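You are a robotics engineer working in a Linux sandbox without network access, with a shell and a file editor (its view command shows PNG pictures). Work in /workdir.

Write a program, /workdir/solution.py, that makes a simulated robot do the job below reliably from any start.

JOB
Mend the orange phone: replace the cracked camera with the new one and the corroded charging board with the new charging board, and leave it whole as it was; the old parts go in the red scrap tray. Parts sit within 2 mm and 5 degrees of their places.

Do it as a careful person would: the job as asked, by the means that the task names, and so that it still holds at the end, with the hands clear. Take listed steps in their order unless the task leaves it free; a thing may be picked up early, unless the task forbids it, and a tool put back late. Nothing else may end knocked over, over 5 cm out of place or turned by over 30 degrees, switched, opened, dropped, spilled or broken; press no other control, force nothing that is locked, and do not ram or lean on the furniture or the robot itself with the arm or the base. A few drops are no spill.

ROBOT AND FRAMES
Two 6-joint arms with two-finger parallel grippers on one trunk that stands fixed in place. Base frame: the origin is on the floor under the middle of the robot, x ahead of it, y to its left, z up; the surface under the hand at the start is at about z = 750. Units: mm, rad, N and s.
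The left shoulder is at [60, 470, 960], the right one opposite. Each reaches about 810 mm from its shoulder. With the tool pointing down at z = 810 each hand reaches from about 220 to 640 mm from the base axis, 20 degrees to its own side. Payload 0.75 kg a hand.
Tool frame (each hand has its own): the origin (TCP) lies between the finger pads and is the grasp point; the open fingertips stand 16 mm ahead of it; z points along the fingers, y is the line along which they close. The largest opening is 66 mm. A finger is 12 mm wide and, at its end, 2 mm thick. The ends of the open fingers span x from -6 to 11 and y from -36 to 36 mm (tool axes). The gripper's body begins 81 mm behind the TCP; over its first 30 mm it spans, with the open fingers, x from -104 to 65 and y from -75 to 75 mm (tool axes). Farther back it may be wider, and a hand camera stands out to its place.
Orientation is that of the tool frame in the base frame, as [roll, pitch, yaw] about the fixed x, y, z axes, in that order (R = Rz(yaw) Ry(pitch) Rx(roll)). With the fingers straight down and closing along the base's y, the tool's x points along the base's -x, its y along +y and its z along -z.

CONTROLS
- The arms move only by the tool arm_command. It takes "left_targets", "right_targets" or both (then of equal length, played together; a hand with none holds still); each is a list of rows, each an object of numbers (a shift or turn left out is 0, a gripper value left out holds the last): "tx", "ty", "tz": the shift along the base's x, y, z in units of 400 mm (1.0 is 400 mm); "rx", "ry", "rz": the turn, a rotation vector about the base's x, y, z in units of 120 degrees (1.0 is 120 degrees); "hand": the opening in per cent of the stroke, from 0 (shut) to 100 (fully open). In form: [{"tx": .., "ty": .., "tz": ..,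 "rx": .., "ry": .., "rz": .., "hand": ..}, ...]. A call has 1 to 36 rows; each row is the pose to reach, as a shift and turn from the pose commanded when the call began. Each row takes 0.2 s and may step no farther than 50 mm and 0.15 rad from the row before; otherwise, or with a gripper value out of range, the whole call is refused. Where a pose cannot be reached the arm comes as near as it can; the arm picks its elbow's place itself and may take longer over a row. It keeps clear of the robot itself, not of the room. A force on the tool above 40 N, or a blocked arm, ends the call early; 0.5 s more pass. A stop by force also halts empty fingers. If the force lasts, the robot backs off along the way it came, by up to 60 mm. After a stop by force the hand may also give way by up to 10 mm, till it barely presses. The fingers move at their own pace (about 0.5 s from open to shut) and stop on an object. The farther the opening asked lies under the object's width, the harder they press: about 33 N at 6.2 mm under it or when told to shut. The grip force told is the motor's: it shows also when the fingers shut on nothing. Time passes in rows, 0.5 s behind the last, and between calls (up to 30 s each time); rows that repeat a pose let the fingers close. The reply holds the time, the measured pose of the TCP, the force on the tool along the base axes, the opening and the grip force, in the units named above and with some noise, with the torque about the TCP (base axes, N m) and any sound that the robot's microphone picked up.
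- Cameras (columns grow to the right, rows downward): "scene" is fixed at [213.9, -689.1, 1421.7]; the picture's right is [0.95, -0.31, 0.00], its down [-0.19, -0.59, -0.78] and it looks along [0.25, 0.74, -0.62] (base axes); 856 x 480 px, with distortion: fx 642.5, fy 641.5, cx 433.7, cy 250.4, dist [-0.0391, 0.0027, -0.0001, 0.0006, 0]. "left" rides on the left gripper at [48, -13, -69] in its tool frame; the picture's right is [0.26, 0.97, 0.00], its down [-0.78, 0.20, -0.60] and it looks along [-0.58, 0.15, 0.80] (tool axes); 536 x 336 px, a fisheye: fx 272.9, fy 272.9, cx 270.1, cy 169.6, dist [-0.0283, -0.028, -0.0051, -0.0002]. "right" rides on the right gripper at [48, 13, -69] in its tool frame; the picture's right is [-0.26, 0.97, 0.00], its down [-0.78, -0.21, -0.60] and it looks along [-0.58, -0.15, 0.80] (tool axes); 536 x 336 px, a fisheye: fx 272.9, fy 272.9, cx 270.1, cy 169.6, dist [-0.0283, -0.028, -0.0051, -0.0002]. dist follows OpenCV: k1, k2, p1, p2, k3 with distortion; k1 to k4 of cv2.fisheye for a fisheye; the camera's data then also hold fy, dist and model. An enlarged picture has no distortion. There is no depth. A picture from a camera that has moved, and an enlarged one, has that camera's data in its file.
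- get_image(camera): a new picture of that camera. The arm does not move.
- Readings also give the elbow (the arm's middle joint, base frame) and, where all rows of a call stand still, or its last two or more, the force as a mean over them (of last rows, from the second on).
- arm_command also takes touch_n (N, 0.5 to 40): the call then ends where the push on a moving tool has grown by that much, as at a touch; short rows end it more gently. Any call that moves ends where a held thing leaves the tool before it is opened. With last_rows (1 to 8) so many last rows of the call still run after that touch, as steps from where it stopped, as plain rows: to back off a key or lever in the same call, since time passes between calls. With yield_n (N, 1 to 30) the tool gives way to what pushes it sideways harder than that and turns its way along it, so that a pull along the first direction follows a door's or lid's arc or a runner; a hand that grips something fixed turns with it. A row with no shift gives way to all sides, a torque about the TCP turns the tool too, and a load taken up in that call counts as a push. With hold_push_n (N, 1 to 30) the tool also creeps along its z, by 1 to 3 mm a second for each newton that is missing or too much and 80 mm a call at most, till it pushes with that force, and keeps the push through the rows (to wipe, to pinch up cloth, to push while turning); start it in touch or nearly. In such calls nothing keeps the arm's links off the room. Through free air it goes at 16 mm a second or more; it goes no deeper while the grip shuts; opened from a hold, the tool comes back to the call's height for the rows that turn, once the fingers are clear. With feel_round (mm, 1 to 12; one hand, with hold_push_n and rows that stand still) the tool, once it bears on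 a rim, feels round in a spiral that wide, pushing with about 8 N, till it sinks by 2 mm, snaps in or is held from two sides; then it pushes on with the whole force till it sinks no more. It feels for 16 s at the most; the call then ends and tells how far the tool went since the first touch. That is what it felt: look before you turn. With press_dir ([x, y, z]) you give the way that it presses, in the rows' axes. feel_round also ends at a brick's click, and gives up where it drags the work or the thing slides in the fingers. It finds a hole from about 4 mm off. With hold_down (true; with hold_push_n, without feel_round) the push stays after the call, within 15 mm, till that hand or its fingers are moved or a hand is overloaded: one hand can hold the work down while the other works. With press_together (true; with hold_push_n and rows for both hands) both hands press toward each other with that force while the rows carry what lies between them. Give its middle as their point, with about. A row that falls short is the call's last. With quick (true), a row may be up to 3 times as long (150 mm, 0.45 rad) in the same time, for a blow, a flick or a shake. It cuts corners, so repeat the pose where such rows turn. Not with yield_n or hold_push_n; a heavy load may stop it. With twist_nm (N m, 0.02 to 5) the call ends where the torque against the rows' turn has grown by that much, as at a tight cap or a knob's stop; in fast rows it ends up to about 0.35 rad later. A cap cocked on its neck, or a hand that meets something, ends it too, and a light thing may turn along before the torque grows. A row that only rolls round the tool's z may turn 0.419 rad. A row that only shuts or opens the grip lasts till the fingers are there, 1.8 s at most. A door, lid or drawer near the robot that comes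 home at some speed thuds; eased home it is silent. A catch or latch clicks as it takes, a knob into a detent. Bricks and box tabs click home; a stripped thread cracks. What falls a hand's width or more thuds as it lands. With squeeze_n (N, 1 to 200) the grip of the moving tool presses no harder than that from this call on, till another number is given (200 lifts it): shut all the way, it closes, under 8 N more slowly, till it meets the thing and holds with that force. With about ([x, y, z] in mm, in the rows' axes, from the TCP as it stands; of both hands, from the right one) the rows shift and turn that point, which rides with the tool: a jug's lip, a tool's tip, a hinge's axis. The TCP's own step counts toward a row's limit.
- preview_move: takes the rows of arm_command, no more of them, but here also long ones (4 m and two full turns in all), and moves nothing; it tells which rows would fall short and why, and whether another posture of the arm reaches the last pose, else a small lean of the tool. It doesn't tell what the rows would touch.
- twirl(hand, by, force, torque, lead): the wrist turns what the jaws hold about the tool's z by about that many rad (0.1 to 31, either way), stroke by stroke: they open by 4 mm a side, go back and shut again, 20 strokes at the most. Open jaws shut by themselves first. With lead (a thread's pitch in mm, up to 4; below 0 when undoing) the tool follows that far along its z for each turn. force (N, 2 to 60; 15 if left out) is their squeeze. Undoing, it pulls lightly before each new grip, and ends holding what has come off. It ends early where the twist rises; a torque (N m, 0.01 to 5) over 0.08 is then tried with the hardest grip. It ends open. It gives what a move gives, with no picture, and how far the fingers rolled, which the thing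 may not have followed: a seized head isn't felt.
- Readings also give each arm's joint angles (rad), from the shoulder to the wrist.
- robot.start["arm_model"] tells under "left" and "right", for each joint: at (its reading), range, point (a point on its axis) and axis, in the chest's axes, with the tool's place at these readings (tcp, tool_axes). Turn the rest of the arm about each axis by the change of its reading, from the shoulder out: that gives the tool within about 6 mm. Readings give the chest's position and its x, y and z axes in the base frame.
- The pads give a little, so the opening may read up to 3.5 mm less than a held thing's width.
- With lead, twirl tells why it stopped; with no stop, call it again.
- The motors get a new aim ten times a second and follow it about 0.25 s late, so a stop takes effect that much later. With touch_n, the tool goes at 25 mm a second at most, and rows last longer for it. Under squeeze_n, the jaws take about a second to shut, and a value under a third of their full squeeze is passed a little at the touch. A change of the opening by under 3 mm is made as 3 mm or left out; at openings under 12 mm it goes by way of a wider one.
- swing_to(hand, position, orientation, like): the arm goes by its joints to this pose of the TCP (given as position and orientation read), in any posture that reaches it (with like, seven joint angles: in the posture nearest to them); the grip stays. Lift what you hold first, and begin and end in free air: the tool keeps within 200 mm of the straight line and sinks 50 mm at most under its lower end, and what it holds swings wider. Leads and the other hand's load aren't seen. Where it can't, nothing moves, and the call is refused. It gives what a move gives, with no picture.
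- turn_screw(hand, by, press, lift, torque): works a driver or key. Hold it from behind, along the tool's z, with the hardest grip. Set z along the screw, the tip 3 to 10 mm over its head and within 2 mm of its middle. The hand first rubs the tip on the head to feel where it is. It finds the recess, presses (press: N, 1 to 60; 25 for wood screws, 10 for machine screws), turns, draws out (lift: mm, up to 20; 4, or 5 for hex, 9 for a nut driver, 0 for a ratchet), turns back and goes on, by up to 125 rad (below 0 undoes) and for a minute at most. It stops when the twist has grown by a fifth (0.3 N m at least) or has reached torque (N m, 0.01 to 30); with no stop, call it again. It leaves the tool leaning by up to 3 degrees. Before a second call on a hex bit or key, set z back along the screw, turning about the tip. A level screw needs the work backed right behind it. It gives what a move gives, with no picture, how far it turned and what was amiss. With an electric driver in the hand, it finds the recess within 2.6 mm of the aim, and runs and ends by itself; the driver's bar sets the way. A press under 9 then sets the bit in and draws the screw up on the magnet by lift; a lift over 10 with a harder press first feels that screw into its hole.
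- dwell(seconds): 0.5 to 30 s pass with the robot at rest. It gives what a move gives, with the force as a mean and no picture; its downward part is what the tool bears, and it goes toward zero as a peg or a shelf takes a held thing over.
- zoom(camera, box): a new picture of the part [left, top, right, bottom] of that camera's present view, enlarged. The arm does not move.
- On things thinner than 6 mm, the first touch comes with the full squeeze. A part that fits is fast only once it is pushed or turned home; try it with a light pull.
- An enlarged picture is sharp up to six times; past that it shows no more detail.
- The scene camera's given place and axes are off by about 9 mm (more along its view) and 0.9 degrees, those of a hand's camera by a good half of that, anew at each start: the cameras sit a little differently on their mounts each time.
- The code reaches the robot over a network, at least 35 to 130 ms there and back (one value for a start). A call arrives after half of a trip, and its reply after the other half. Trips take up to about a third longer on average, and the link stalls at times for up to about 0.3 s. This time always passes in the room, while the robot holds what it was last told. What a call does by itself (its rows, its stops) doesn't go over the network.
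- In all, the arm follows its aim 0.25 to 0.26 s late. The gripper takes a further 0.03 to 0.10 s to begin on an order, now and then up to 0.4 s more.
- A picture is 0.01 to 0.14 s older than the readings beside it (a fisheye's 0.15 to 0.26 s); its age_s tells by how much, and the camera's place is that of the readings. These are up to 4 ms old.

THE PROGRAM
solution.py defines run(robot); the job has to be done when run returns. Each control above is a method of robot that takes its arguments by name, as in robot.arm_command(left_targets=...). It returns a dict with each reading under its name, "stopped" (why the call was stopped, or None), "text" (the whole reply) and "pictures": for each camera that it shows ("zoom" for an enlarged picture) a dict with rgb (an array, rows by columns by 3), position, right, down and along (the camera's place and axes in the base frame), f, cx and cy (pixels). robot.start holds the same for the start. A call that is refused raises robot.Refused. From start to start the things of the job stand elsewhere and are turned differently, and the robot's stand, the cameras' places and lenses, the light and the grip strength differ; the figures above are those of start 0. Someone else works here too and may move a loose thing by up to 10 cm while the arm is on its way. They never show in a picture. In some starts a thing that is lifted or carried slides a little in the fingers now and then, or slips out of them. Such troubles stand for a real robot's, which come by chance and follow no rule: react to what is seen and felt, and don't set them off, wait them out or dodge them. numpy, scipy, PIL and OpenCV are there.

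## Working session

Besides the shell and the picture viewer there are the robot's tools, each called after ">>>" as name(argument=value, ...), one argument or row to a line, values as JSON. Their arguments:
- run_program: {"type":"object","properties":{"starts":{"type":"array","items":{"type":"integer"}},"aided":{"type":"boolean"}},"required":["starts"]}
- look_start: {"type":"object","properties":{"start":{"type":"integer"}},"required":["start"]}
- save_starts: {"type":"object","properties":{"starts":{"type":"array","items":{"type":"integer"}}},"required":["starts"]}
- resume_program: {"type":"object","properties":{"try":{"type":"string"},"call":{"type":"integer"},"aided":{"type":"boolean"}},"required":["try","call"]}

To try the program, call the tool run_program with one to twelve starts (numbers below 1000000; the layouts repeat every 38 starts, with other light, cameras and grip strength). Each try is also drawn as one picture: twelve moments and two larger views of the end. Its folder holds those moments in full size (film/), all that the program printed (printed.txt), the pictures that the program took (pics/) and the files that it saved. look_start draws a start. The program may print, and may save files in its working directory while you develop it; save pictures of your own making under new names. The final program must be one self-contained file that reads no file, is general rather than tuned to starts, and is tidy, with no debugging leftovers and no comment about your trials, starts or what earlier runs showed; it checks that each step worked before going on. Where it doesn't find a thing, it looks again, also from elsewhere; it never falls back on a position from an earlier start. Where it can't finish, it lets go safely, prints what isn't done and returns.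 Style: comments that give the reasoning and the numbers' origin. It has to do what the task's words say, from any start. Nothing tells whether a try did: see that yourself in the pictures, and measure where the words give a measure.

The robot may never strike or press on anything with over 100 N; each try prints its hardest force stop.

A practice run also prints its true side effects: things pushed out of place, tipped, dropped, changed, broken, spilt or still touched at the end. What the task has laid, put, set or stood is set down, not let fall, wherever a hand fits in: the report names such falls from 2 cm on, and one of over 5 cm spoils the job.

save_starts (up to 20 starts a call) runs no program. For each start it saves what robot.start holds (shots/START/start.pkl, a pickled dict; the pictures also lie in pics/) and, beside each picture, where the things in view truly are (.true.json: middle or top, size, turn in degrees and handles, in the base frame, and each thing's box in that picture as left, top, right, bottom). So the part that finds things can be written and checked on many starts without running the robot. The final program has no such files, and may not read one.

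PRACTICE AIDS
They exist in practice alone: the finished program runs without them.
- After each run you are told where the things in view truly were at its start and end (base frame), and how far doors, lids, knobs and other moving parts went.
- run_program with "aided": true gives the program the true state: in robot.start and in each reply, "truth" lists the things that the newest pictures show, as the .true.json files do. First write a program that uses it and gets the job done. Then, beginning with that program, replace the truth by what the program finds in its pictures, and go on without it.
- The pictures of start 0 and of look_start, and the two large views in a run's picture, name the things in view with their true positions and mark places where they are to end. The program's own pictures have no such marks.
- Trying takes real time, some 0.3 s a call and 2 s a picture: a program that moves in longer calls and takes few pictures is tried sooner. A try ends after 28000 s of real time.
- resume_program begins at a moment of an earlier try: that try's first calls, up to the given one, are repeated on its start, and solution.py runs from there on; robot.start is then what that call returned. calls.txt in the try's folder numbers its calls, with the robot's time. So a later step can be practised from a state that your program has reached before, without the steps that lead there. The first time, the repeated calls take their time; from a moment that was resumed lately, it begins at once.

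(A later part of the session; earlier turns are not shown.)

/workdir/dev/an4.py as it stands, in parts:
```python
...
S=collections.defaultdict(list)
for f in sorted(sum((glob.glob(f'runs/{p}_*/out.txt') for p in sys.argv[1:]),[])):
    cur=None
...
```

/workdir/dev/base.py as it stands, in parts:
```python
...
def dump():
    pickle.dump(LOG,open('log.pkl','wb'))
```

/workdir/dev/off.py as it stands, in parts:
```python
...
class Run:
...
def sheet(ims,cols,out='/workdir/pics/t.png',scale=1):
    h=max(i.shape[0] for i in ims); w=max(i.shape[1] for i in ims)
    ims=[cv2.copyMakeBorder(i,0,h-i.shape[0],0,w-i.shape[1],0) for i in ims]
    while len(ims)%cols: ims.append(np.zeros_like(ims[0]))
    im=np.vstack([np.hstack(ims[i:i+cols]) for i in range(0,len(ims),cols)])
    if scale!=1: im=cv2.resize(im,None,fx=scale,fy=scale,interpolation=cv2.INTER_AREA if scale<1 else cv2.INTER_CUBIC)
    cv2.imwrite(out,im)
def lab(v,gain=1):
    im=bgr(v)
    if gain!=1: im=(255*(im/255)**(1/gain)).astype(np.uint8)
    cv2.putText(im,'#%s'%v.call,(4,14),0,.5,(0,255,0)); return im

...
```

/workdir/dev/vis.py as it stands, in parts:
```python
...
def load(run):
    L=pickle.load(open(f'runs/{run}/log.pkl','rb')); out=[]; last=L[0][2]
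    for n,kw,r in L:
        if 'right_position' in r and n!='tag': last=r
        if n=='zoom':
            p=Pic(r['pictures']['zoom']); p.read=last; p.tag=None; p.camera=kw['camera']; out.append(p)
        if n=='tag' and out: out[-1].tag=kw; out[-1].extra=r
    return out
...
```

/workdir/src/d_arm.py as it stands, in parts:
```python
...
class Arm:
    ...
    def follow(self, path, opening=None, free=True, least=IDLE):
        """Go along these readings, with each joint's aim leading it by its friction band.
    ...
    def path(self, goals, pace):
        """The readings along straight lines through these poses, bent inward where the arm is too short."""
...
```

```bash
cd /workdir && grep -n "follow" dev/harness.py | head; cat > /tmp/c.py <<'E'
import sys,glob,pickle; sys.path.insert(0,'/workdir/dev')
from off import *
D=[]
for f in sorted(glob.glob('/workdir/runs/032*/log.pkl')):
    L=pickle.load(open(f,'rb')); n=0
    for e in L:
        if e[0]=='follow':
            D.append((f.split('/')[3],n)+tuple(e[1:]))
        elif e[0] not in('part','fit','settle','start','view'): n+=1
pickle.dump(D,open('/tmp/follow.pkl','wb'))
print(len(D),D[100])
for d in D:
    if d[0]=='032_start129' and 202<=d[1]<=213 or d[0]=='032_start132' and 275<=d[1]<=285:
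        run,n,side,p0,p1,q,way,turned,free,ln,bb,lev=d
        print(n,'want',(p1-p0)*1e3,'miss',(q-p1)*1e3,way.astype(int),'bias',bb[:6]*1e3,lev.round())
E
python3 /tmp/c.py
```

```text
43:    elif kind == 'follow': LOG.append(('follow', CALLS[0], a))
3229 ('032_start114', 210, 210, ('right', array([ 1.03,  1.11,  0.68, -0.16,  1.25,  1.06]), array([ 1.03,  1.11,  0.67, -0.16,  1.24,  1.07]), array([ 1.03,  1.11,  0.66, -0.16,  1.24,  1.07]), array([ 0., -1., -1.,  0., -1.,  1.]), array([ 1.03,  1.11,  0.68, -0.16,  1.25,  1.06]), False, 4, array([-0.  ,  0.  , -0.  , -0.  ,  0.  ,  0.  ,  0.  ,  0.01,  0.01,  0.  ,  0.  ,  0.01]), array([   0.  , -615.49, -319.87,  -29.95,  -24.88,   -0.  ])))Traceback (most recent call last):
  File "/tmp/c.py", line 14, in <module>
    run,n,side,p0,p1,q,way,turned,free,ln,bb,lev=d
    ^^^^^^^^^^^^^^^^^^^^^^^^^^^^^^^^^^^^^^^^^^^^
ValueError: not enough values to unpack (expected 12, got 4)
```

```bash
cd /workdir && cat > /tmp/c.py <<'E'
import sys,glob,pickle; sys.path.insert(0,'/workdir/dev')
import numpy as np
np.set_printoptions(precision=1,suppress=True,linewidth=200)
D=pickle.load(open('/tmp/follow.pkl','rb'))
for d in D:
    if d[0]=='032_start129' and 202<=d[1]<=213 or d[0]=='032_start132' and 275<=d[1]<=285:
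        side,p0,p1,q,way,turned,free,ln,bb,lev=d[3]
        print(d[1],'want',(p1-p0)*1e3,'miss',(q-p1)*1e3,way.astype(int),'bias',bb[:6]*1e3,lev.round())
# idle drift by lever of the wrist pitch
for j in (1,2,3,4):
    X=[]
    for d in D:
        side,p0,p1,q,way,turned,free,ln,bb,lev=d[3]
        if free: X.append((lev[j],way[j],(q-p1)[j]*1e3,abs(p1-turned)[j]*1e3,bb[j]*1e3,side=='left'))
    X=np.array(X,float); print('joint',j)
    edges=np.percentile(X[:,0],[0,3,10,25,50,75,90,97,100])
    for a,b in zip(edges,edges[1:]):
        s=(X[:,0]>=a)&(X[:,0]<=b); out=''
        for w in (-1,0,1):
            t=s&(X[:,1]==w)&((X[:,3]>4)|(w==0)); out+=' | way %2d n %3d miss %5.1f sd %4.1f'%(w,t.sum(),X[t,2].mean(),X[t,2].std()) if t.any() else ' |'+' '*31
        print('%6.0f..%6.0f'%(a,b),out,' bias %.1f'%X[s,4].mean())
E
python3 /tmp/c.py
```

```text
202 want [  42.3  214.4 -361.1  355.2  -32.2 -935.6] miss [ 0.8 -0.2 -9.5 -1.   4.   3.1] [-1  1 -1  1  1 -1] bias [-0.2 -0.1  0.2  0.1 -0.2 -1.1] [   0. -660. -372.   -3.  -83.    0.]
205 want [ -1.7  39.   -1.6   1.7 -26.2  -3.8] miss [ 0.3 -7.3 -1.8  1.5 -7.3 -3.1] [-1  1 -1  0 -1  0] bias [-0.2  0.3  0.2  0.1  0.3 -1.1] [   0. -662. -371.   -2.  -84.    0.]
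206 want [ 0.   8.3 -0.9  0.  10.3  0. ] miss [ 0.4 -6.9 -0.8 -1.  -8.   2.9] [ 0  1 -1  0  1  0] bias [-0.2  0.7  0.2  0.1  0.8 -1.1] [   0. -662. -370.   -2.  -84.    0.]
207 want [0.  7.1 0.4 0.  8.4 0. ] miss [-0.3 -4.3  6.9  0.8 -4.6 -0.3] [0 1 1 0 1 0] bias [-0.2  1.   0.2  0.1  1.  -1.1] [   0. -658. -367.   -2.  -81.    0.]
208 want [-0.3 12.9 -3.9 -1.8 -8.7  1.1] miss [-0.1 -4.5 -5.3 -0.3 -4.4 -2.4] [ 0  1 -1  0 -1  0] bias [-0.2  1.   0.2  0.1  1.  -1.1] [   0. -662. -370.   -2.  -84.    0.]
209 want [0.  7.7 0.  0.  0.  0. ] miss [ 0.1 -5.6 -0.9  1.9 -6.3 -1.4] [0 1 0 0 0 0] bias [-0.2  1.   0.2  0.1  1.  -1.1] [   0. -663. -370.   -2.  -85.    0.]
210 want [0.  6.9 0.  0.  0.  0. ] miss [-0.2 -2.5 -6.3  1.2 -1.3  0.7] [0 1 0 0 0 0] bias [-0.2  1.   0.2  0.1  1.  -1.1] [   0. -664. -371.   -2.  -85.    0.]
211 want [0.  6.1 0.  0.  0.  0. ] miss [ 0.2 -2.8 -2.9 -6.7 -3.7 -0.8] [0 1 0 0 0 0] bias [-0.2  1.   0.2  0.1  1.  -1.1] [   0. -665. -372.   -3.  -86.    0.]
213 want [  0.  -36.4  -3.2   2.1  39.6  -3.1] miss [ 0.8  4.  -7.4 -7.2  1.9  6.4] [ 0 -1 -1  0  1  0] bias [-0.2  0.8  0.2  0.1  0.9 -1.1] [   0. -666. -376.   -4.  -87.    0.]
275 want [  -88.5   483.5  -876.3   462.6   148.7 -1195.9] miss [  2.2   3.4 -16.3  -1.8   8.7   4.6] [-1  1 -1  1  1 -1] bias [ 0.4  1.5 -1.1 -0.2  3.2 -0.3] [   0. -668. -378.    3.  -86.   -0.]
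278 want [ -2.6  39.1  -2.1   2.  -28.5  -2.8] miss [  0.6   3.1 -14.1  -0.7   5.6   0.9] [-1  1 -1  0 -1  0] bias [ 0.4  1.3 -1.1 -0.2  2.9 -0.3] [   0. -669. -375.    3.  -85.   -0.]
279 want [ 0.  -2.2 12.   0.  -3.4  0. ] miss [ 0.2 -1.4  4.   1.1 -6.  -1.4] [ 0 -1  1  0 -1  0] bias [ 0.4  1.3 -1.4 -0.2  2.9 -0.3] [   0. -667. -374.    3.  -85.   -0.]
280 want [-0.7 10.3 -1.9 -0.9 -6.   1.3] miss [  1.3  -7.4   4.1  -1.5 -11.1   0.8] [ 0  1 -1  0 -1  0] bias [ 0.4  1.3 -1.4 -0.2  2.9 -0.3] [   0. -669. -375.    3.  -87.   -0.]
281 want [0.  6.8 0.  0.  0.  0. ] miss [-0.2 -4.4 -1.9 -0.3 -3.5 -0.2] [0 1 0 0 0 0] bias [ 0.4  1.3 -1.4 -0.2  2.9 -0.3] [   0. -670. -376.    3.  -87.   -0.]
282 want [0. 6. 0. 0. 0. 0.] miss [ 0.3 -5.3  0.9 -1.  -7.5  0.5] [0 1 0 0 0 0] bias [ 0.4  1.3 -1.4 -0.2  2.9 -0.3] [   0. -671. -377.    3.  -88.   -0.]
283 want [0. 6. 0. 0. 0. 0.] miss [-1.  -3.2 -2.3  2.9 -3.7 -3.1] [0 1 0 0 0 0] bias [ 0.4  1.3 -1.4 -0.2  2.9 -0.3] [   0. -672. -377.    3.  -89.   -0.]
285 want [ -0.2 -35.7  -4.1   2.1  39.7  -3.4] miss [ 0.5  3.1 -5.6 -3.3  0.6  4.8] [ 0 -1 -1  0  1  0] bias [ 0.4  1.1 -1.4 -0.2  2.8 -0.3] [   0. -673. -381.    3.  -89.   -0.]
joint 1
  -676..  -623  | way -1 n  17 miss   2.4 sd  4.0 | way  0 n   1 miss  -0.6 sd  0.0 | way  1 n  41 miss  -3.3 sd  3.4  bias 1.1
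  -623..  -592  | way -1 n  46 miss   1.4 sd  3.0 | way  0 n  11 miss  -0.4 sd  1.0 | way  1 n  83 miss  -1.1 sd  3.6  bias 0.6
  -592..  -577  | way -1 n  73 miss   1.3 sd  3.8 | way  0 n  28 miss  -0.1 sd  1.0 | way  1 n 218 miss  -0.2 sd  3.8  bias 0.1
  -577..  -539  | way -1 n 162 miss   0.6 sd  2.9 | way  0 n  74 miss  -0.1 sd  1.0 | way  1 n 269 miss  -0.2 sd  3.3  bias -0.4
  -539..  -476  | way -1 n 166 miss   0.0 sd  2.1 | way  0 n  81 miss  -0.2 sd  0.7 | way  1 n 224 miss   0.3 sd  2.3  bias -0.4
  -476..  -420  | way -1 n 122 miss  -1.2 sd  2.3 | way  0 n  19 miss  -0.2 sd  0.6 | way  1 n 130 miss   1.7 sd  2.0  bias -0.5
  -420..  -350  | way -1 n  72 miss  -2.4 sd  2.2 | way  0 n   3 miss  -0.1 sd  1.0 | way  1 n  81 miss   3.5 sd  1.8  bias -0.4
  -350..  -310  | way -1 n  39 miss  -3.6 sd  2.0 |                                | way  1 n  33 miss   4.7 sd  2.3  bias -1.0
joint 2
  -398..  -338  | way -1 n  33 miss  -2.3 sd  7.6 | way  0 n   2 miss   1.1 sd  0.8 | way  1 n  19 miss   2.2 sd  6.1  bias -1.0
  -338..  -318  | way -1 n  63 miss  -2.0 sd  4.7 | way  0 n  21 miss   0.1 sd  2.4 | way  1 n  57 miss   1.5 sd  6.8  bias -0.7
  -318..  -298  | way -1 n 193 miss  -1.5 sd  6.9 | way  0 n  30 miss   0.5 sd  3.9 | way  1 n 105 miss   0.4 sd  6.8  bias -1.0
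  -298..  -281  | way -1 n 236 miss  -0.3 sd  6.5 | way  0 n  85 miss   0.3 sd  2.1 | way  1 n 205 miss   1.4 sd  5.0  bias -0.6
  -281..  -254  | way -1 n 165 miss   0.8 sd  4.0 | way  0 n 113 miss   0.1 sd  1.4 | way  1 n 185 miss   0.3 sd  3.7  bias -0.6
  -254..  -220  | way -1 n  73 miss   0.2 sd  3.4 | way  0 n  72 miss   0.2 sd  1.3 | way  1 n 122 miss  -0.2 sd  3.6  bias -0.9
  -220..  -184  | way -1 n  23 miss  -1.4 sd  2.1 | way  0 n  28 miss   0.4 sd  1.2 | way  1 n  66 miss   0.6 sd  2.5  bias -1.1
  -184..  -158  | way -1 n   6 miss  -0.8 sd  2.9 | way  0 n  15 miss   0.3 sd  1.1 | way  1 n  17 miss   0.2 sd  2.5  bias -0.6
joint 3
   -74..   -39  | way -1 n  24 miss   0.1 sd  3.0 | way  0 n  32 miss  -0.8 sd  1.8 | way  1 n  12 miss  -3.0 sd  3.6  bias 0.3
   -39..   -14  | way -1 n  44 miss   0.2 sd  3.1 | way  0 n  89 miss  -0.5 sd  1.7 | way  1 n  27 miss  -1.9 sd  3.0  bias 0.2
   -14..    -3  | way -1 n  56 miss   0.3 sd  2.7 | way  0 n 200 miss  -0.1 sd  1.8 | way  1 n  51 miss  -1.1 sd  2.4  bias 0.2
    -3..     5  | way -1 n  57 miss   0.6 sd  2.9 | way  0 n 399 miss   0.0 sd  1.9 | way  1 n  89 miss  -0.7 sd  2.6  bias 0.4
     5..    12  | way -1 n  62 miss   0.7 sd  2.5 | way  0 n 394 miss   0.4 sd  1.8 | way  1 n  76 miss  -0.2 sd  2.7  bias -0.2
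    12..    17  | way -1 n  62 miss   0.4 sd  2.6 | way  0 n 208 miss   0.5 sd  1.6 | way  1 n  48 miss   0.2 sd  2.4  bias -0.8
    17..    26  | way -1 n  24 miss   1.6 sd  2.2 | way  0 n  99 miss   0.5 sd  1.6 | way  1 n  33 miss   0.8 sd  3.2  bias -1.0
    26..    67  | way -1 n  16 miss   3.9 sd  2.6 | way  0 n  36 miss   1.1 sd  2.6 | way  1 n  18 miss   1.6 sd  5.0  bias -0.7
joint 4
   -90..   -49  | way -1 n  20 miss  -5.9 sd  6.0 |                                | way  1 n  41 miss  -2.1 sd  5.7  bias 1.9
   -49..   -29  | way -1 n  76 miss  -2.1 sd  5.4 | way  0 n  20 miss  -1.3 sd  3.2 | way  1 n  62 miss  -1.1 sd  4.7  bias 1.7
   -29..   -11  | way -1 n 179 miss  -0.3 sd  5.2 | way  0 n  50 miss  -0.3 sd  2.5 | way  1 n 111 miss  -0.1 sd  5.2  bias 0.8
   -11..    -4  | way -1 n 258 miss   0.1 sd  4.7 | way  0 n  56 miss  -0.5 sd  3.2 | way  1 n 221 miss   0.5 sd  4.8  bias 0.7
    -4..     1  | way -1 n 271 miss  -0.4 sd  4.2 | way  0 n  71 miss  -0.3 sd  2.8 | way  1 n 216 miss  -0.0 sd  4.9  bias 0.5
     1..     4  | way -1 n 186 miss   1.1 sd  3.8 | way  0 n  34 miss   0.9 sd  2.8 | way  1 n 112 miss   0.9 sd  4.6  bias 0.2
     4..     7  | way -1 n  58 miss   0.1 sd  4.1 | way  0 n  16 miss  -0.4 sd  2.6 | way  1 n  67 miss   0.7 sd  4.4  bias -0.4
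     7..    10  | way -1 n  31 miss   1.7 sd  3.3 | way  0 n   5 miss  -0.0 sd  3.2 | way  1 n  26 miss   2.8 sd  4.5  bias -0.3
```

```bash
cd /workdir && cat > /tmp/c.py <<'E'
import sys,glob,pickle; sys.path.insert(0,'/workdir/dev')
from off import *
D=[]
for f in sorted(glob.glob('/workdir/runs/03[02]*/log.pkl')+glob.glob('/workdir/runs/019*/log.pkl')):
    L=pickle.load(open(f,'rb'))
    D+=[(f.split('/')[3],e[1])+tuple(e[2]) for e in L if e[0]=='follow']
pickle.dump(D,open('/tmp/follow.pkl','wb')); print(len(D))
E
python3 /tmp/c.py; cat > /tmp/d.py <<'E'
import pickle,numpy as np
np.set_printoptions(precision=2,suppress=True,linewidth=200)
D=pickle.load(open('/tmp/follow.pkl','rb'))
SAG = np.array([0, 43.5, 30, 82, 88, 0]) * 1e-6
for j in range(6):
  for lo,hi in ((4,25),(25,3000)):
    X=[];y=[];g=[];M=[]
    for run,n,side,p0,p1,q,way,turned,free,ln,bb,lev in D:
        if not free or not way[j] or not lo<abs(p1-turned)[j]*1e3<hi: continue
        bias=bb[j]-0.06*(p1-q)[j]*(abs(p1-turned)[j]>0.006)
        need=(SAG[j]*lev[j]+bias+way[j]*bb[6+j]+(p1-q)[j])*1e3
        X.append((1,lev[j]/1e3,way[j],way[j]*abs(lev[j])/1e3,(lev[1]+520)/1e3,way[j]*(lev[1]+520)/1e3)); y.append(need); M.append((q-p1)[j]*1e3); g.append(run+side)
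    X,y,g=np.array(X),np.array(y),np.array(g)
    for cols in ([0,1,2],[0,1,2,3])+(([0,1,2,3,4,5],) if j!=1 else ()):
        A=X[:,cols]; w=np.ones(len(y))
        for _ in range(5):
            c=np.linalg.lstsq(A*w[:,None],y*w,rcond=None)[0]; r=y-A@c; w=1/np.sqrt(1+(r/6)**2)
        print(j,(lo,hi),len(y),c,'sd',r.std().round(2),'now',np.std(M).round(2),'group sd',np.std([r[g==k].mean() for k in set(g) if (g==k).sum()>15]).round(2))
E
python3 /tmp/d.py
```

```text
10051
0 (4, 25) 450 [0.14 0.   5.2 ] sd 1.63 now 1.69 group sd 0.2
0 (4, 25) 450 [0.14 0.   5.2  0.  ] sd 1.63 now 1.69 group sd 0.2
0 (4, 25) 450 [ 0.13 -0.    5.21  0.    1.5   0.61] sd 1.63 now 1.69 group sd 0.19
0 (25, 3000) 1914 [0.02 0.   5.17] sd 1.54 now 1.56 group sd 0.37
0 (25, 3000) 1914 [0.02 0.   5.17 0.  ] sd 1.54 now 1.56 group sd 0.37
0 (25, 3000) 1914 [0.02 0.   5.17 0.   0.04 0.21] sd 1.54 now 1.56 group sd 0.37
1 (4, 25) 2620 [-4.44 35.24 13.32] sd 3.25 now 3.14 group sd 0.81
1 (4, 25) 2620 [-3.26 37.94  3.59 18.89] sd 2.97 now 3.14 group sd 0.81
1 (25, 3000) 2909 [-3.37 36.8  13.29] sd 3.36 now 3.34 group sd 0.71
1 (25, 3000) 2909 [-1.61 40.45  3.16 20.19] sd 2.99 now 3.34 group sd 0.7
2 (4, 25) 2809 [-1.09 28.87  6.67] sd 5.19 now 5.02 group sd 1.16
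2 (4, 25) 2809 [-0.92 29.49  6.01  2.45] sd 5.2 now 5.02 group sd 1.16
2 (4, 25) 2809 [-5.75 11.89  7.43 -2.75  9.82 -2.79] sd 5.19 now 5.02 group sd 1.15
2 (25, 3000) 2176 [-0.46 32.11  6.77] sd 5.83 now 5.81 group sd 1.28
2 (25, 3000) 2176 [ -0.71  31.61   9.53 -10.04] sd 5.82 now 5.81 group sd 1.27
2 (25, 3000) 2176 [-7.96  5.77  4.32  8.51 12.06  8.51] sd 5.81 now 5.81 group sd 1.25
3 (4, 25) 1822 [-0.11 39.02  1.91] sd 2.93 now 3.12 group sd 0.66
3 (4, 25) 1822 [-0.08 40.79  1.67 14.67] sd 2.92 now 3.12 group sd 0.66
3 (4, 25) 1822 [-0.1  39.13  1.62 16.08  2.33  1.1 ] sd 2.92 now 3.12 group sd 0.64
3 (25, 3000) 549 [-0.   48.69  2.01] sd 2.78 now 2.95 group sd 0.52
3 (25, 3000) 549 [-0.02 35.6   1.8  19.93] sd 2.77 now 2.95 group sd 0.47
3 (25, 3000) 549 [-0.   34.25  1.82 20.83  0.98  0.98] sd 2.77 now 2.95 group sd 0.47
4 (4, 25) 2798 [-0.2  20.14  2.22] sd 4.74 now 4.8 group sd 1.12
4 (4, 25) 2798 [-0.2  21.94  2.07 11.25] sd 4.73 now 4.8 group sd 1.12
4 (4, 25) 2798 [-0.19 24.34  2.05 13.09 -1.36  0.98] sd 4.73 now 4.8 group sd 1.13
4 (25, 3000) 3240 [-0.33 18.6   1.53] sd 4.55 now 4.69 group sd 0.85
4 (25, 3000) 3240 [ -0.32  18.25   1.67 -13.02] sd 4.55 now 4.69 group sd 0.85
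4 (25, 3000) 3240 [ -0.31  17.66   1.64 -11.04   0.39   0.97] sd 4.55 now 4.69 group sd 0.85
5 (4, 25) 1360 [   0.08 1408.27    5.67] sd 3.81 now 3.82 group sd 0.76
5 (4, 25) 1360 [     0.08   -491.79      5.8  -20142.62] sd 3.8 now 3.82 group sd 0.76
5 (4, 25) 1360 [     0.08   -765.3       5.84 -30512.66      0.83     -4.09] sd 3.79 now 3.82 group sd 0.77
5 (25, 3000) 2171 [   -0.08 -6596.44     6.09] sd 3.58 now 3.64 group sd 0.54
5 (25, 3000) 2171 [   -0.07 -5840.91     6.13 -9366.15] sd 3.58 now 3.64 group sd 0.54
5 (25, 3000) 2171 [    -0.08  -2676.21      6.13 -16095.8       1.18     -4.16] sd 3.56 now 3.64 group sd 0.55
```

```bash
cd /workdir && grep -h "inspected phone back" runs/0[123]*/out.txt | grep -v "tilt [0-3]\.[0-9] " | awk '{ if ($NF>0.72) print }' | wc -l; for f in runs/0[123]*/out.txt; do awk -v f=$f '/inspected phone back/{ line=$0 } /PLAN.*phone back/{ if (line!="") { match(line,/tilt [0-9.]+/); t=substr(line,RSTART+5,RLENGTH-5); if (t+0>6) print f, substr(line,1,90), "||", $3,$4,$5,$(NF) }; line="" }' $f; done | sed 's/runs\///; s/\/out.txt//; s/inspected phone back//' | cut -c1-170; python3 - <<'E'
import sys; sys.path.insert(0,'/workdir/dev')
from off import *
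R=Run('032_start132')
print([(r['right_opening'],r['right_finger_force']) for k,(n,kw,r) in R.replies.items() if n=='arm_command' and r['right_finger_force']>1][::12])
E
grep -n "def drag" -A22 /tmp/src_bak6/f_job.py
```

```text
67
019_start6 [459]  [  1.02 -11.85  34.43] yaw 1.7 tilt 7.3 off [  1.02 -11.85   1. || in the phone 0.4
021_start0 [93]  [ -0.31 -72.53   3.92] yaw 2.7 tilt 9.4 |true [ -1. -73.   0.] 3 || aside right grip 4.4
024_start0 [596]  [ -0.91 -73.59   3.69] yaw 0.7 tilt 9.2 |true [ -1. -74.   0.]  || in the phone 2.6
028_start4 [112]  [  0.26 -46.04  18.96] yaw 0.0 tilt 37.9 |true [  0. -48.   0.] || aside right grip 14.7
029_start39 [155]  [ -0.62 -79.48   3.11] yaw 0.6 tilt 7.4 |true [ -1. -80.   0.]  || aside right grip 0.6
029_start40 [80]  [ -4.99 -59.62  15.8 ] yaw 0.2 tilt 31.4 |true [ -5. -61.   0.]  || aside right grip 11.1
029_start41 [81]  [ -6.61 -47.44  19.02] yaw -3.0 tilt 37.9 |true [ -7. -50.   0.] || aside right grip 14.6
029_start41 [830]  [ -0.74 -74.91   3.34] yaw 0.2 tilt 9.7 |true [ -1. -75.   0.]  || in the phone 6.3
029_start43 [81]  [ -1.63 -46.5   18.98] yaw -1.1 tilt 38.0 |true [ -2. -49.   0.] || aside right grip 15.4
029_start50 [83]  [ -0.5  -79.     3.42] yaw 0.5 tilt 7.3 |true [  0. -79.   0.] 0 || aside right grip 0.6
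029_start50 [124]  [  0.8  -79.47   3.19] yaw -0.9 tilt 8.4 |true [  0. -80.   0.] || aside right grip 1.1
029_start50 [146]  [  0.81 -79.5    3.19] yaw -0.9 tilt 8.3 |true [  0. -80.   0.] || aside right grip 1.1
029_start50 [159]  [  0.82 -79.48   3.16] yaw -1.0 tilt 8.4 |true [  0. -80.   0.] || aside right grip 1.1
029_start50 [190]  [  1.05 -79.64   3.14] yaw -0.6 tilt 7.4 |true [  1. -80.   0.] || aside right grip 0.6
030_start76 [89]  [ -0.53 -46.09  19.1 ] yaw -0.6 tilt 38.0 |true [ -1. -48.   0.] || aside right grip 15.8
030_start76 [132]  [  0.59 -46.23  19.14] yaw 0.8 tilt 38.0 |true [  1. -48.   0.] || aside right grip 17.1
030_start77 [614]  [ -0.26 -77.92   3.52] yaw 1.2 tilt 7.6 |true [ -1. -79.   0.]  || in the phone 1.9
030_start77 [644]  [  4.   -47.24  19.08] yaw 2.4 tilt 38.1 |true [  4. -49.   0.] || in the phone 17.1
030_start77 [692]  [ -2.19 -46.5   19.45] yaw -1.6 tilt 38.2 |true [ -2. -49.   0. || in the phone 14.4
030_start77 [739]  [ -1.5  -73.72   5.03] yaw -2.5 tilt 8.8 |true [ -2. -74.   0.] || in the phone 7.0
030_start77 [752]  [ -1.5  -73.7    5.03] yaw -2.5 tilt 8.9 |true [ -2. -74.   0.] || in the phone 8.5
030_start77 [765]  [ -1.59 -73.73   5.08] yaw -2.5 tilt 9.0 |true [ -2. -74.   0.] || in the phone 10.0
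030_start77 [778]  [ -1.41 -73.72   4.96] yaw -2.5 tilt 8.8 |true [ -2. -74.   0.] || in the phone 11.5
030_start77 [794]  [ -1.55 -73.72   5.04] yaw -2.5 tilt 9.0 |true [ -2. -74.   0.] || in the phone 13.0
030_start77 [810]  [ -1.46 -73.69   4.94] yaw -2.5 tilt 8.9 |true [ -2. -74.   0.] || in the phone 14.5
030_start77 [823]  [ -1.42 -73.72   4.96] yaw -2.6 tilt 8.7 |true [ -2. -74.   0.] || in the phone 16.0
030_start77 [836]  [ -1.55 -73.7    5.04] yaw -2.5 tilt 8.8 |true [ -2. -74.   0.] || in the phone 17.5
030_start77 [852]  [ -1.55 -73.72   5.04] yaw -2.5 tilt 8.9 |true [ -2. -74.   0.] || in the phone 19.0
030_start77 [865]  [ -1.42 -73.68   4.96] yaw -2.5 tilt 9.0 |true [ -2. -74.   0.] || in the phone 20.5
030_start77 [878]  [ -1.55 -73.72   5.03] yaw -2.5 tilt 8.9 |true [ -2. -74.   0.] || in the phone 22.0
030_start77 [891]  [ -1.59 -73.72   5.07] yaw -2.5 tilt 8.8 |true [ -2. -74.   0.] || in the phone 23.5
030_start78 [90]  [  2.06 -65.14  15.97] yaw 5.8 tilt 31.4 |true [  2. -67.   0.]  || aside right grip 10.4
030_start80 [85]  [  0.59 -57.31  16.24] yaw -0.1 tilt 31.9 |true [  0. -59.   0.] || aside right grip 11.3
030_start87 [589]  [ -0.21 -46.09  18.97] yaw -0.3 tilt 37.9 |true [ -1. -48.   0. || in the phone 17.3
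030_start89 [93]  [  1.63 -76.4    3.86] yaw 2.8 tilt 6.9 |true [  1. -77.   0.] 3 || aside right grip 4.1
030_start92 [689]  [ -0.36 -11.18  34.16] yaw -0.1 tilt 6.1 off [ -0.36 -11.18   1 || in the phone 1.9
031_start81 [77]  [ -4.61 -72.66   3.91] yaw -0.2 tilt 8.6 |true [ -5. -73.   0.]  || aside right grip 67.2
032_start117 [77]  [ 2.84 43.87 21.09] yaw 176.5 tilt 42.0 |true [ 3. 46.  0.] -4 4 || aside left grip 25.1
032_start117 [101]  [ 2.86 43.66 20.61] yaw -3.6 tilt 42.3 |true [ 3. 46.  0.] -4 4 || aside left grip 79.7
[(62.7, 32.1), (52.8, 33.1), (57.0, 33.2), (10.8, 32.9), (10.8, 33.1), (18.6, 33.2), (18.9, 33.1), (18.9, 33.5), (18.9, 33.6), (57.0, 33.2), (57.0, 33.0), (52.8, 33.2), (62.7, 32.9)]
427:    def drag(self, part):
428-        """Draw a part that no grip gets round toward the open, with the shut fingertips on its top."""
429-        crowd, sole = Relief(self.scene(part), part.middle, 12), carry(part.place, part.shape.sole)
430-        way = min((DRAG * rot((0, 0, k * np.pi / 8))[0] for k in range(16)),
431-                  key=lambda way: crowd(sole + way * np.array([0.3, 0.6, 1, 1.5])[:, None, None]).mean())
432-        places = np.array([part.place, shifted(part.place, way)])
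433-        costs = np.array([self.costs(part, hand, part.touches, places).sum(1) for hand in self.hands])
434-        if part.place is self.phone or np.isinf(costs.min()):
435-            raise Trouble(f"there is no way to get hold of the {part.name}")
436-        hand, touch = np.unravel_index(costs.argmin(), costs.shape)
437-        hand, touch = self.hands[hand], part.touches[touch]
438-        note("DRAG", part.name, hand.side, way, touch.frame[:2, 3], costs.min())  #DEV
439-        self.use(hand)
440-        self.travel(shifted(part.place @ touch.tool, (0, 0, 20)), 0)
441-        self.see(part)
442-        top = part.place @ touch.tool
443-        part.sure = False
444-        hand.move(shifted(top, (0, 0, 4)), pace=4)
445-        hand.settle(shifted(top, (0, 0, 4)), spread(1.2, 1), 3)
446-        # The soft arm presses with 1 N for each millimetre, and follows the slope of a leaning part.
447-        drop = max(0, way @ part.place[:3, 2] / part.place[2, 2])
448-        hand.move(shifted(top, (0, 0, -3)), shifted(top, way - (0, 0, 3 + drop)), pace=2, free=False)
449-        note("dragged", gap(hand.tool, top)[:3], way, drop, hand.force)  #DEV
```

```bash
cd /workdir && awk -F'[][]' '$2>=725 && $2<=795' runs/030_start77/out.txt | grep -v "located\|spot " | cut -c1-190; cat > /tmp/b.py <<'E'
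import sys; sys.path.insert(0,'/workdir/dev')
from off import *
R=Run('030_start77')
ks=[k for k in sorted(R.views) if 735<=k<=790]
print(ks)
sheet([lab(R.views[k],1.1) for k in (ks[1],ks[3],ks[5],ks[7],ks[9],ks[-1])],3,scale=0.7)
E
python3 /tmp/b.py
```

```text
[730] inspected phone back [ -0.8  -73.04   3.75] yaw 177.6 tilt 9.0 |true [ -2. -74.   0.] 178 172 0.67
[739] inspected phone back [ -1.5  -73.72   5.03] yaw -2.5 tilt 8.8 |true [ -2. -74.   0.] 178 172 0.74
[739] PLAN in the phone right grip [0. 0.] 0 lean 0 phone back [-0.   0.  33.1] yaw -0.0 tilt 0.0 off [-0.  0.  0.]  7.0
[743] see phone back [ -1.46 -73.72   5.03] yaw -2.4 tilt 8.8 |true [ -2. -74.   0.] 178 172 0.64
[743] MISHAP the phone back is not where it was
[752] inspected phone back [ -1.5  -73.7    5.03] yaw -2.5 tilt 8.9 |true [ -2. -74.   0.] 178 172 0.76
[752] PLAN in the phone right grip [0. 0.] 0 lean 0 phone back [-0.   0.  33.1] yaw -0.0 tilt 0.0 off [-0.  0.  0.]  8.5
[756] see phone back [ -1.46 -73.73   5.02] yaw -2.4 tilt 8.8 |true [ -2. -74.   0.] 178 172 0.65
[756] MISHAP the phone back is not where it was
[765] inspected phone back [ -1.59 -73.73   5.08] yaw -2.5 tilt 9.0 |true [ -2. -74.   0.] 178 172 0.75
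[765] PLAN in the phone right grip [0. 0.] 0 lean 0 phone back [-0.   0.  33.1] yaw -0.0 tilt 0.0 off [-0.  0.  0.]  10.0
[769] see phone back [ -1.45 -73.74   5.06] yaw -2.4 tilt 8.9 |true [ -2. -74.   0.] 178 172 0.65
[769] MISHAP the phone back is not where it was
[778] inspected phone back [ -1.41 -73.72   4.96] yaw -2.5 tilt 8.8 |true [ -2. -74.   0.] 178 172 0.74
[778] PLAN in the phone right grip [0. 0.] 0 lean 0 phone back [-0.   0.  33.1] yaw -0.0 tilt 0.0 off [-0.  0.  0.]  11.5
[782] see phone back [ -1.46 -73.71   5.  ] yaw -2.4 tilt 8.7 |true [ -2. -74.   0.] 178 172 0.65
[785] see phone back [ -1.43 -73.7    5.01] yaw -2.4 tilt 8.7 |true [ -2. -74.   0.] 178 172 0.64
[785] MISHAP the phone back is not where it was
[794] inspected phone back [ -1.55 -73.72   5.04] yaw -2.5 tilt 9.0 |true [ -2. -74.   0.] 178 172 0.75
[794] PLAN in the phone right grip [0. 0.] 0 lean 0 phone back [-0.   0.  33.1] yaw -0.0 tilt 0.0 off [-0.  0.  0.]  13.0
[735, 736, 738, 739, 742, 743, 748, 749, 751, 752, 755, 756, 761, 762, 764, 765, 768, 769, 774, 775, 777, 778, 781, 782, 784, 785, 790]
```

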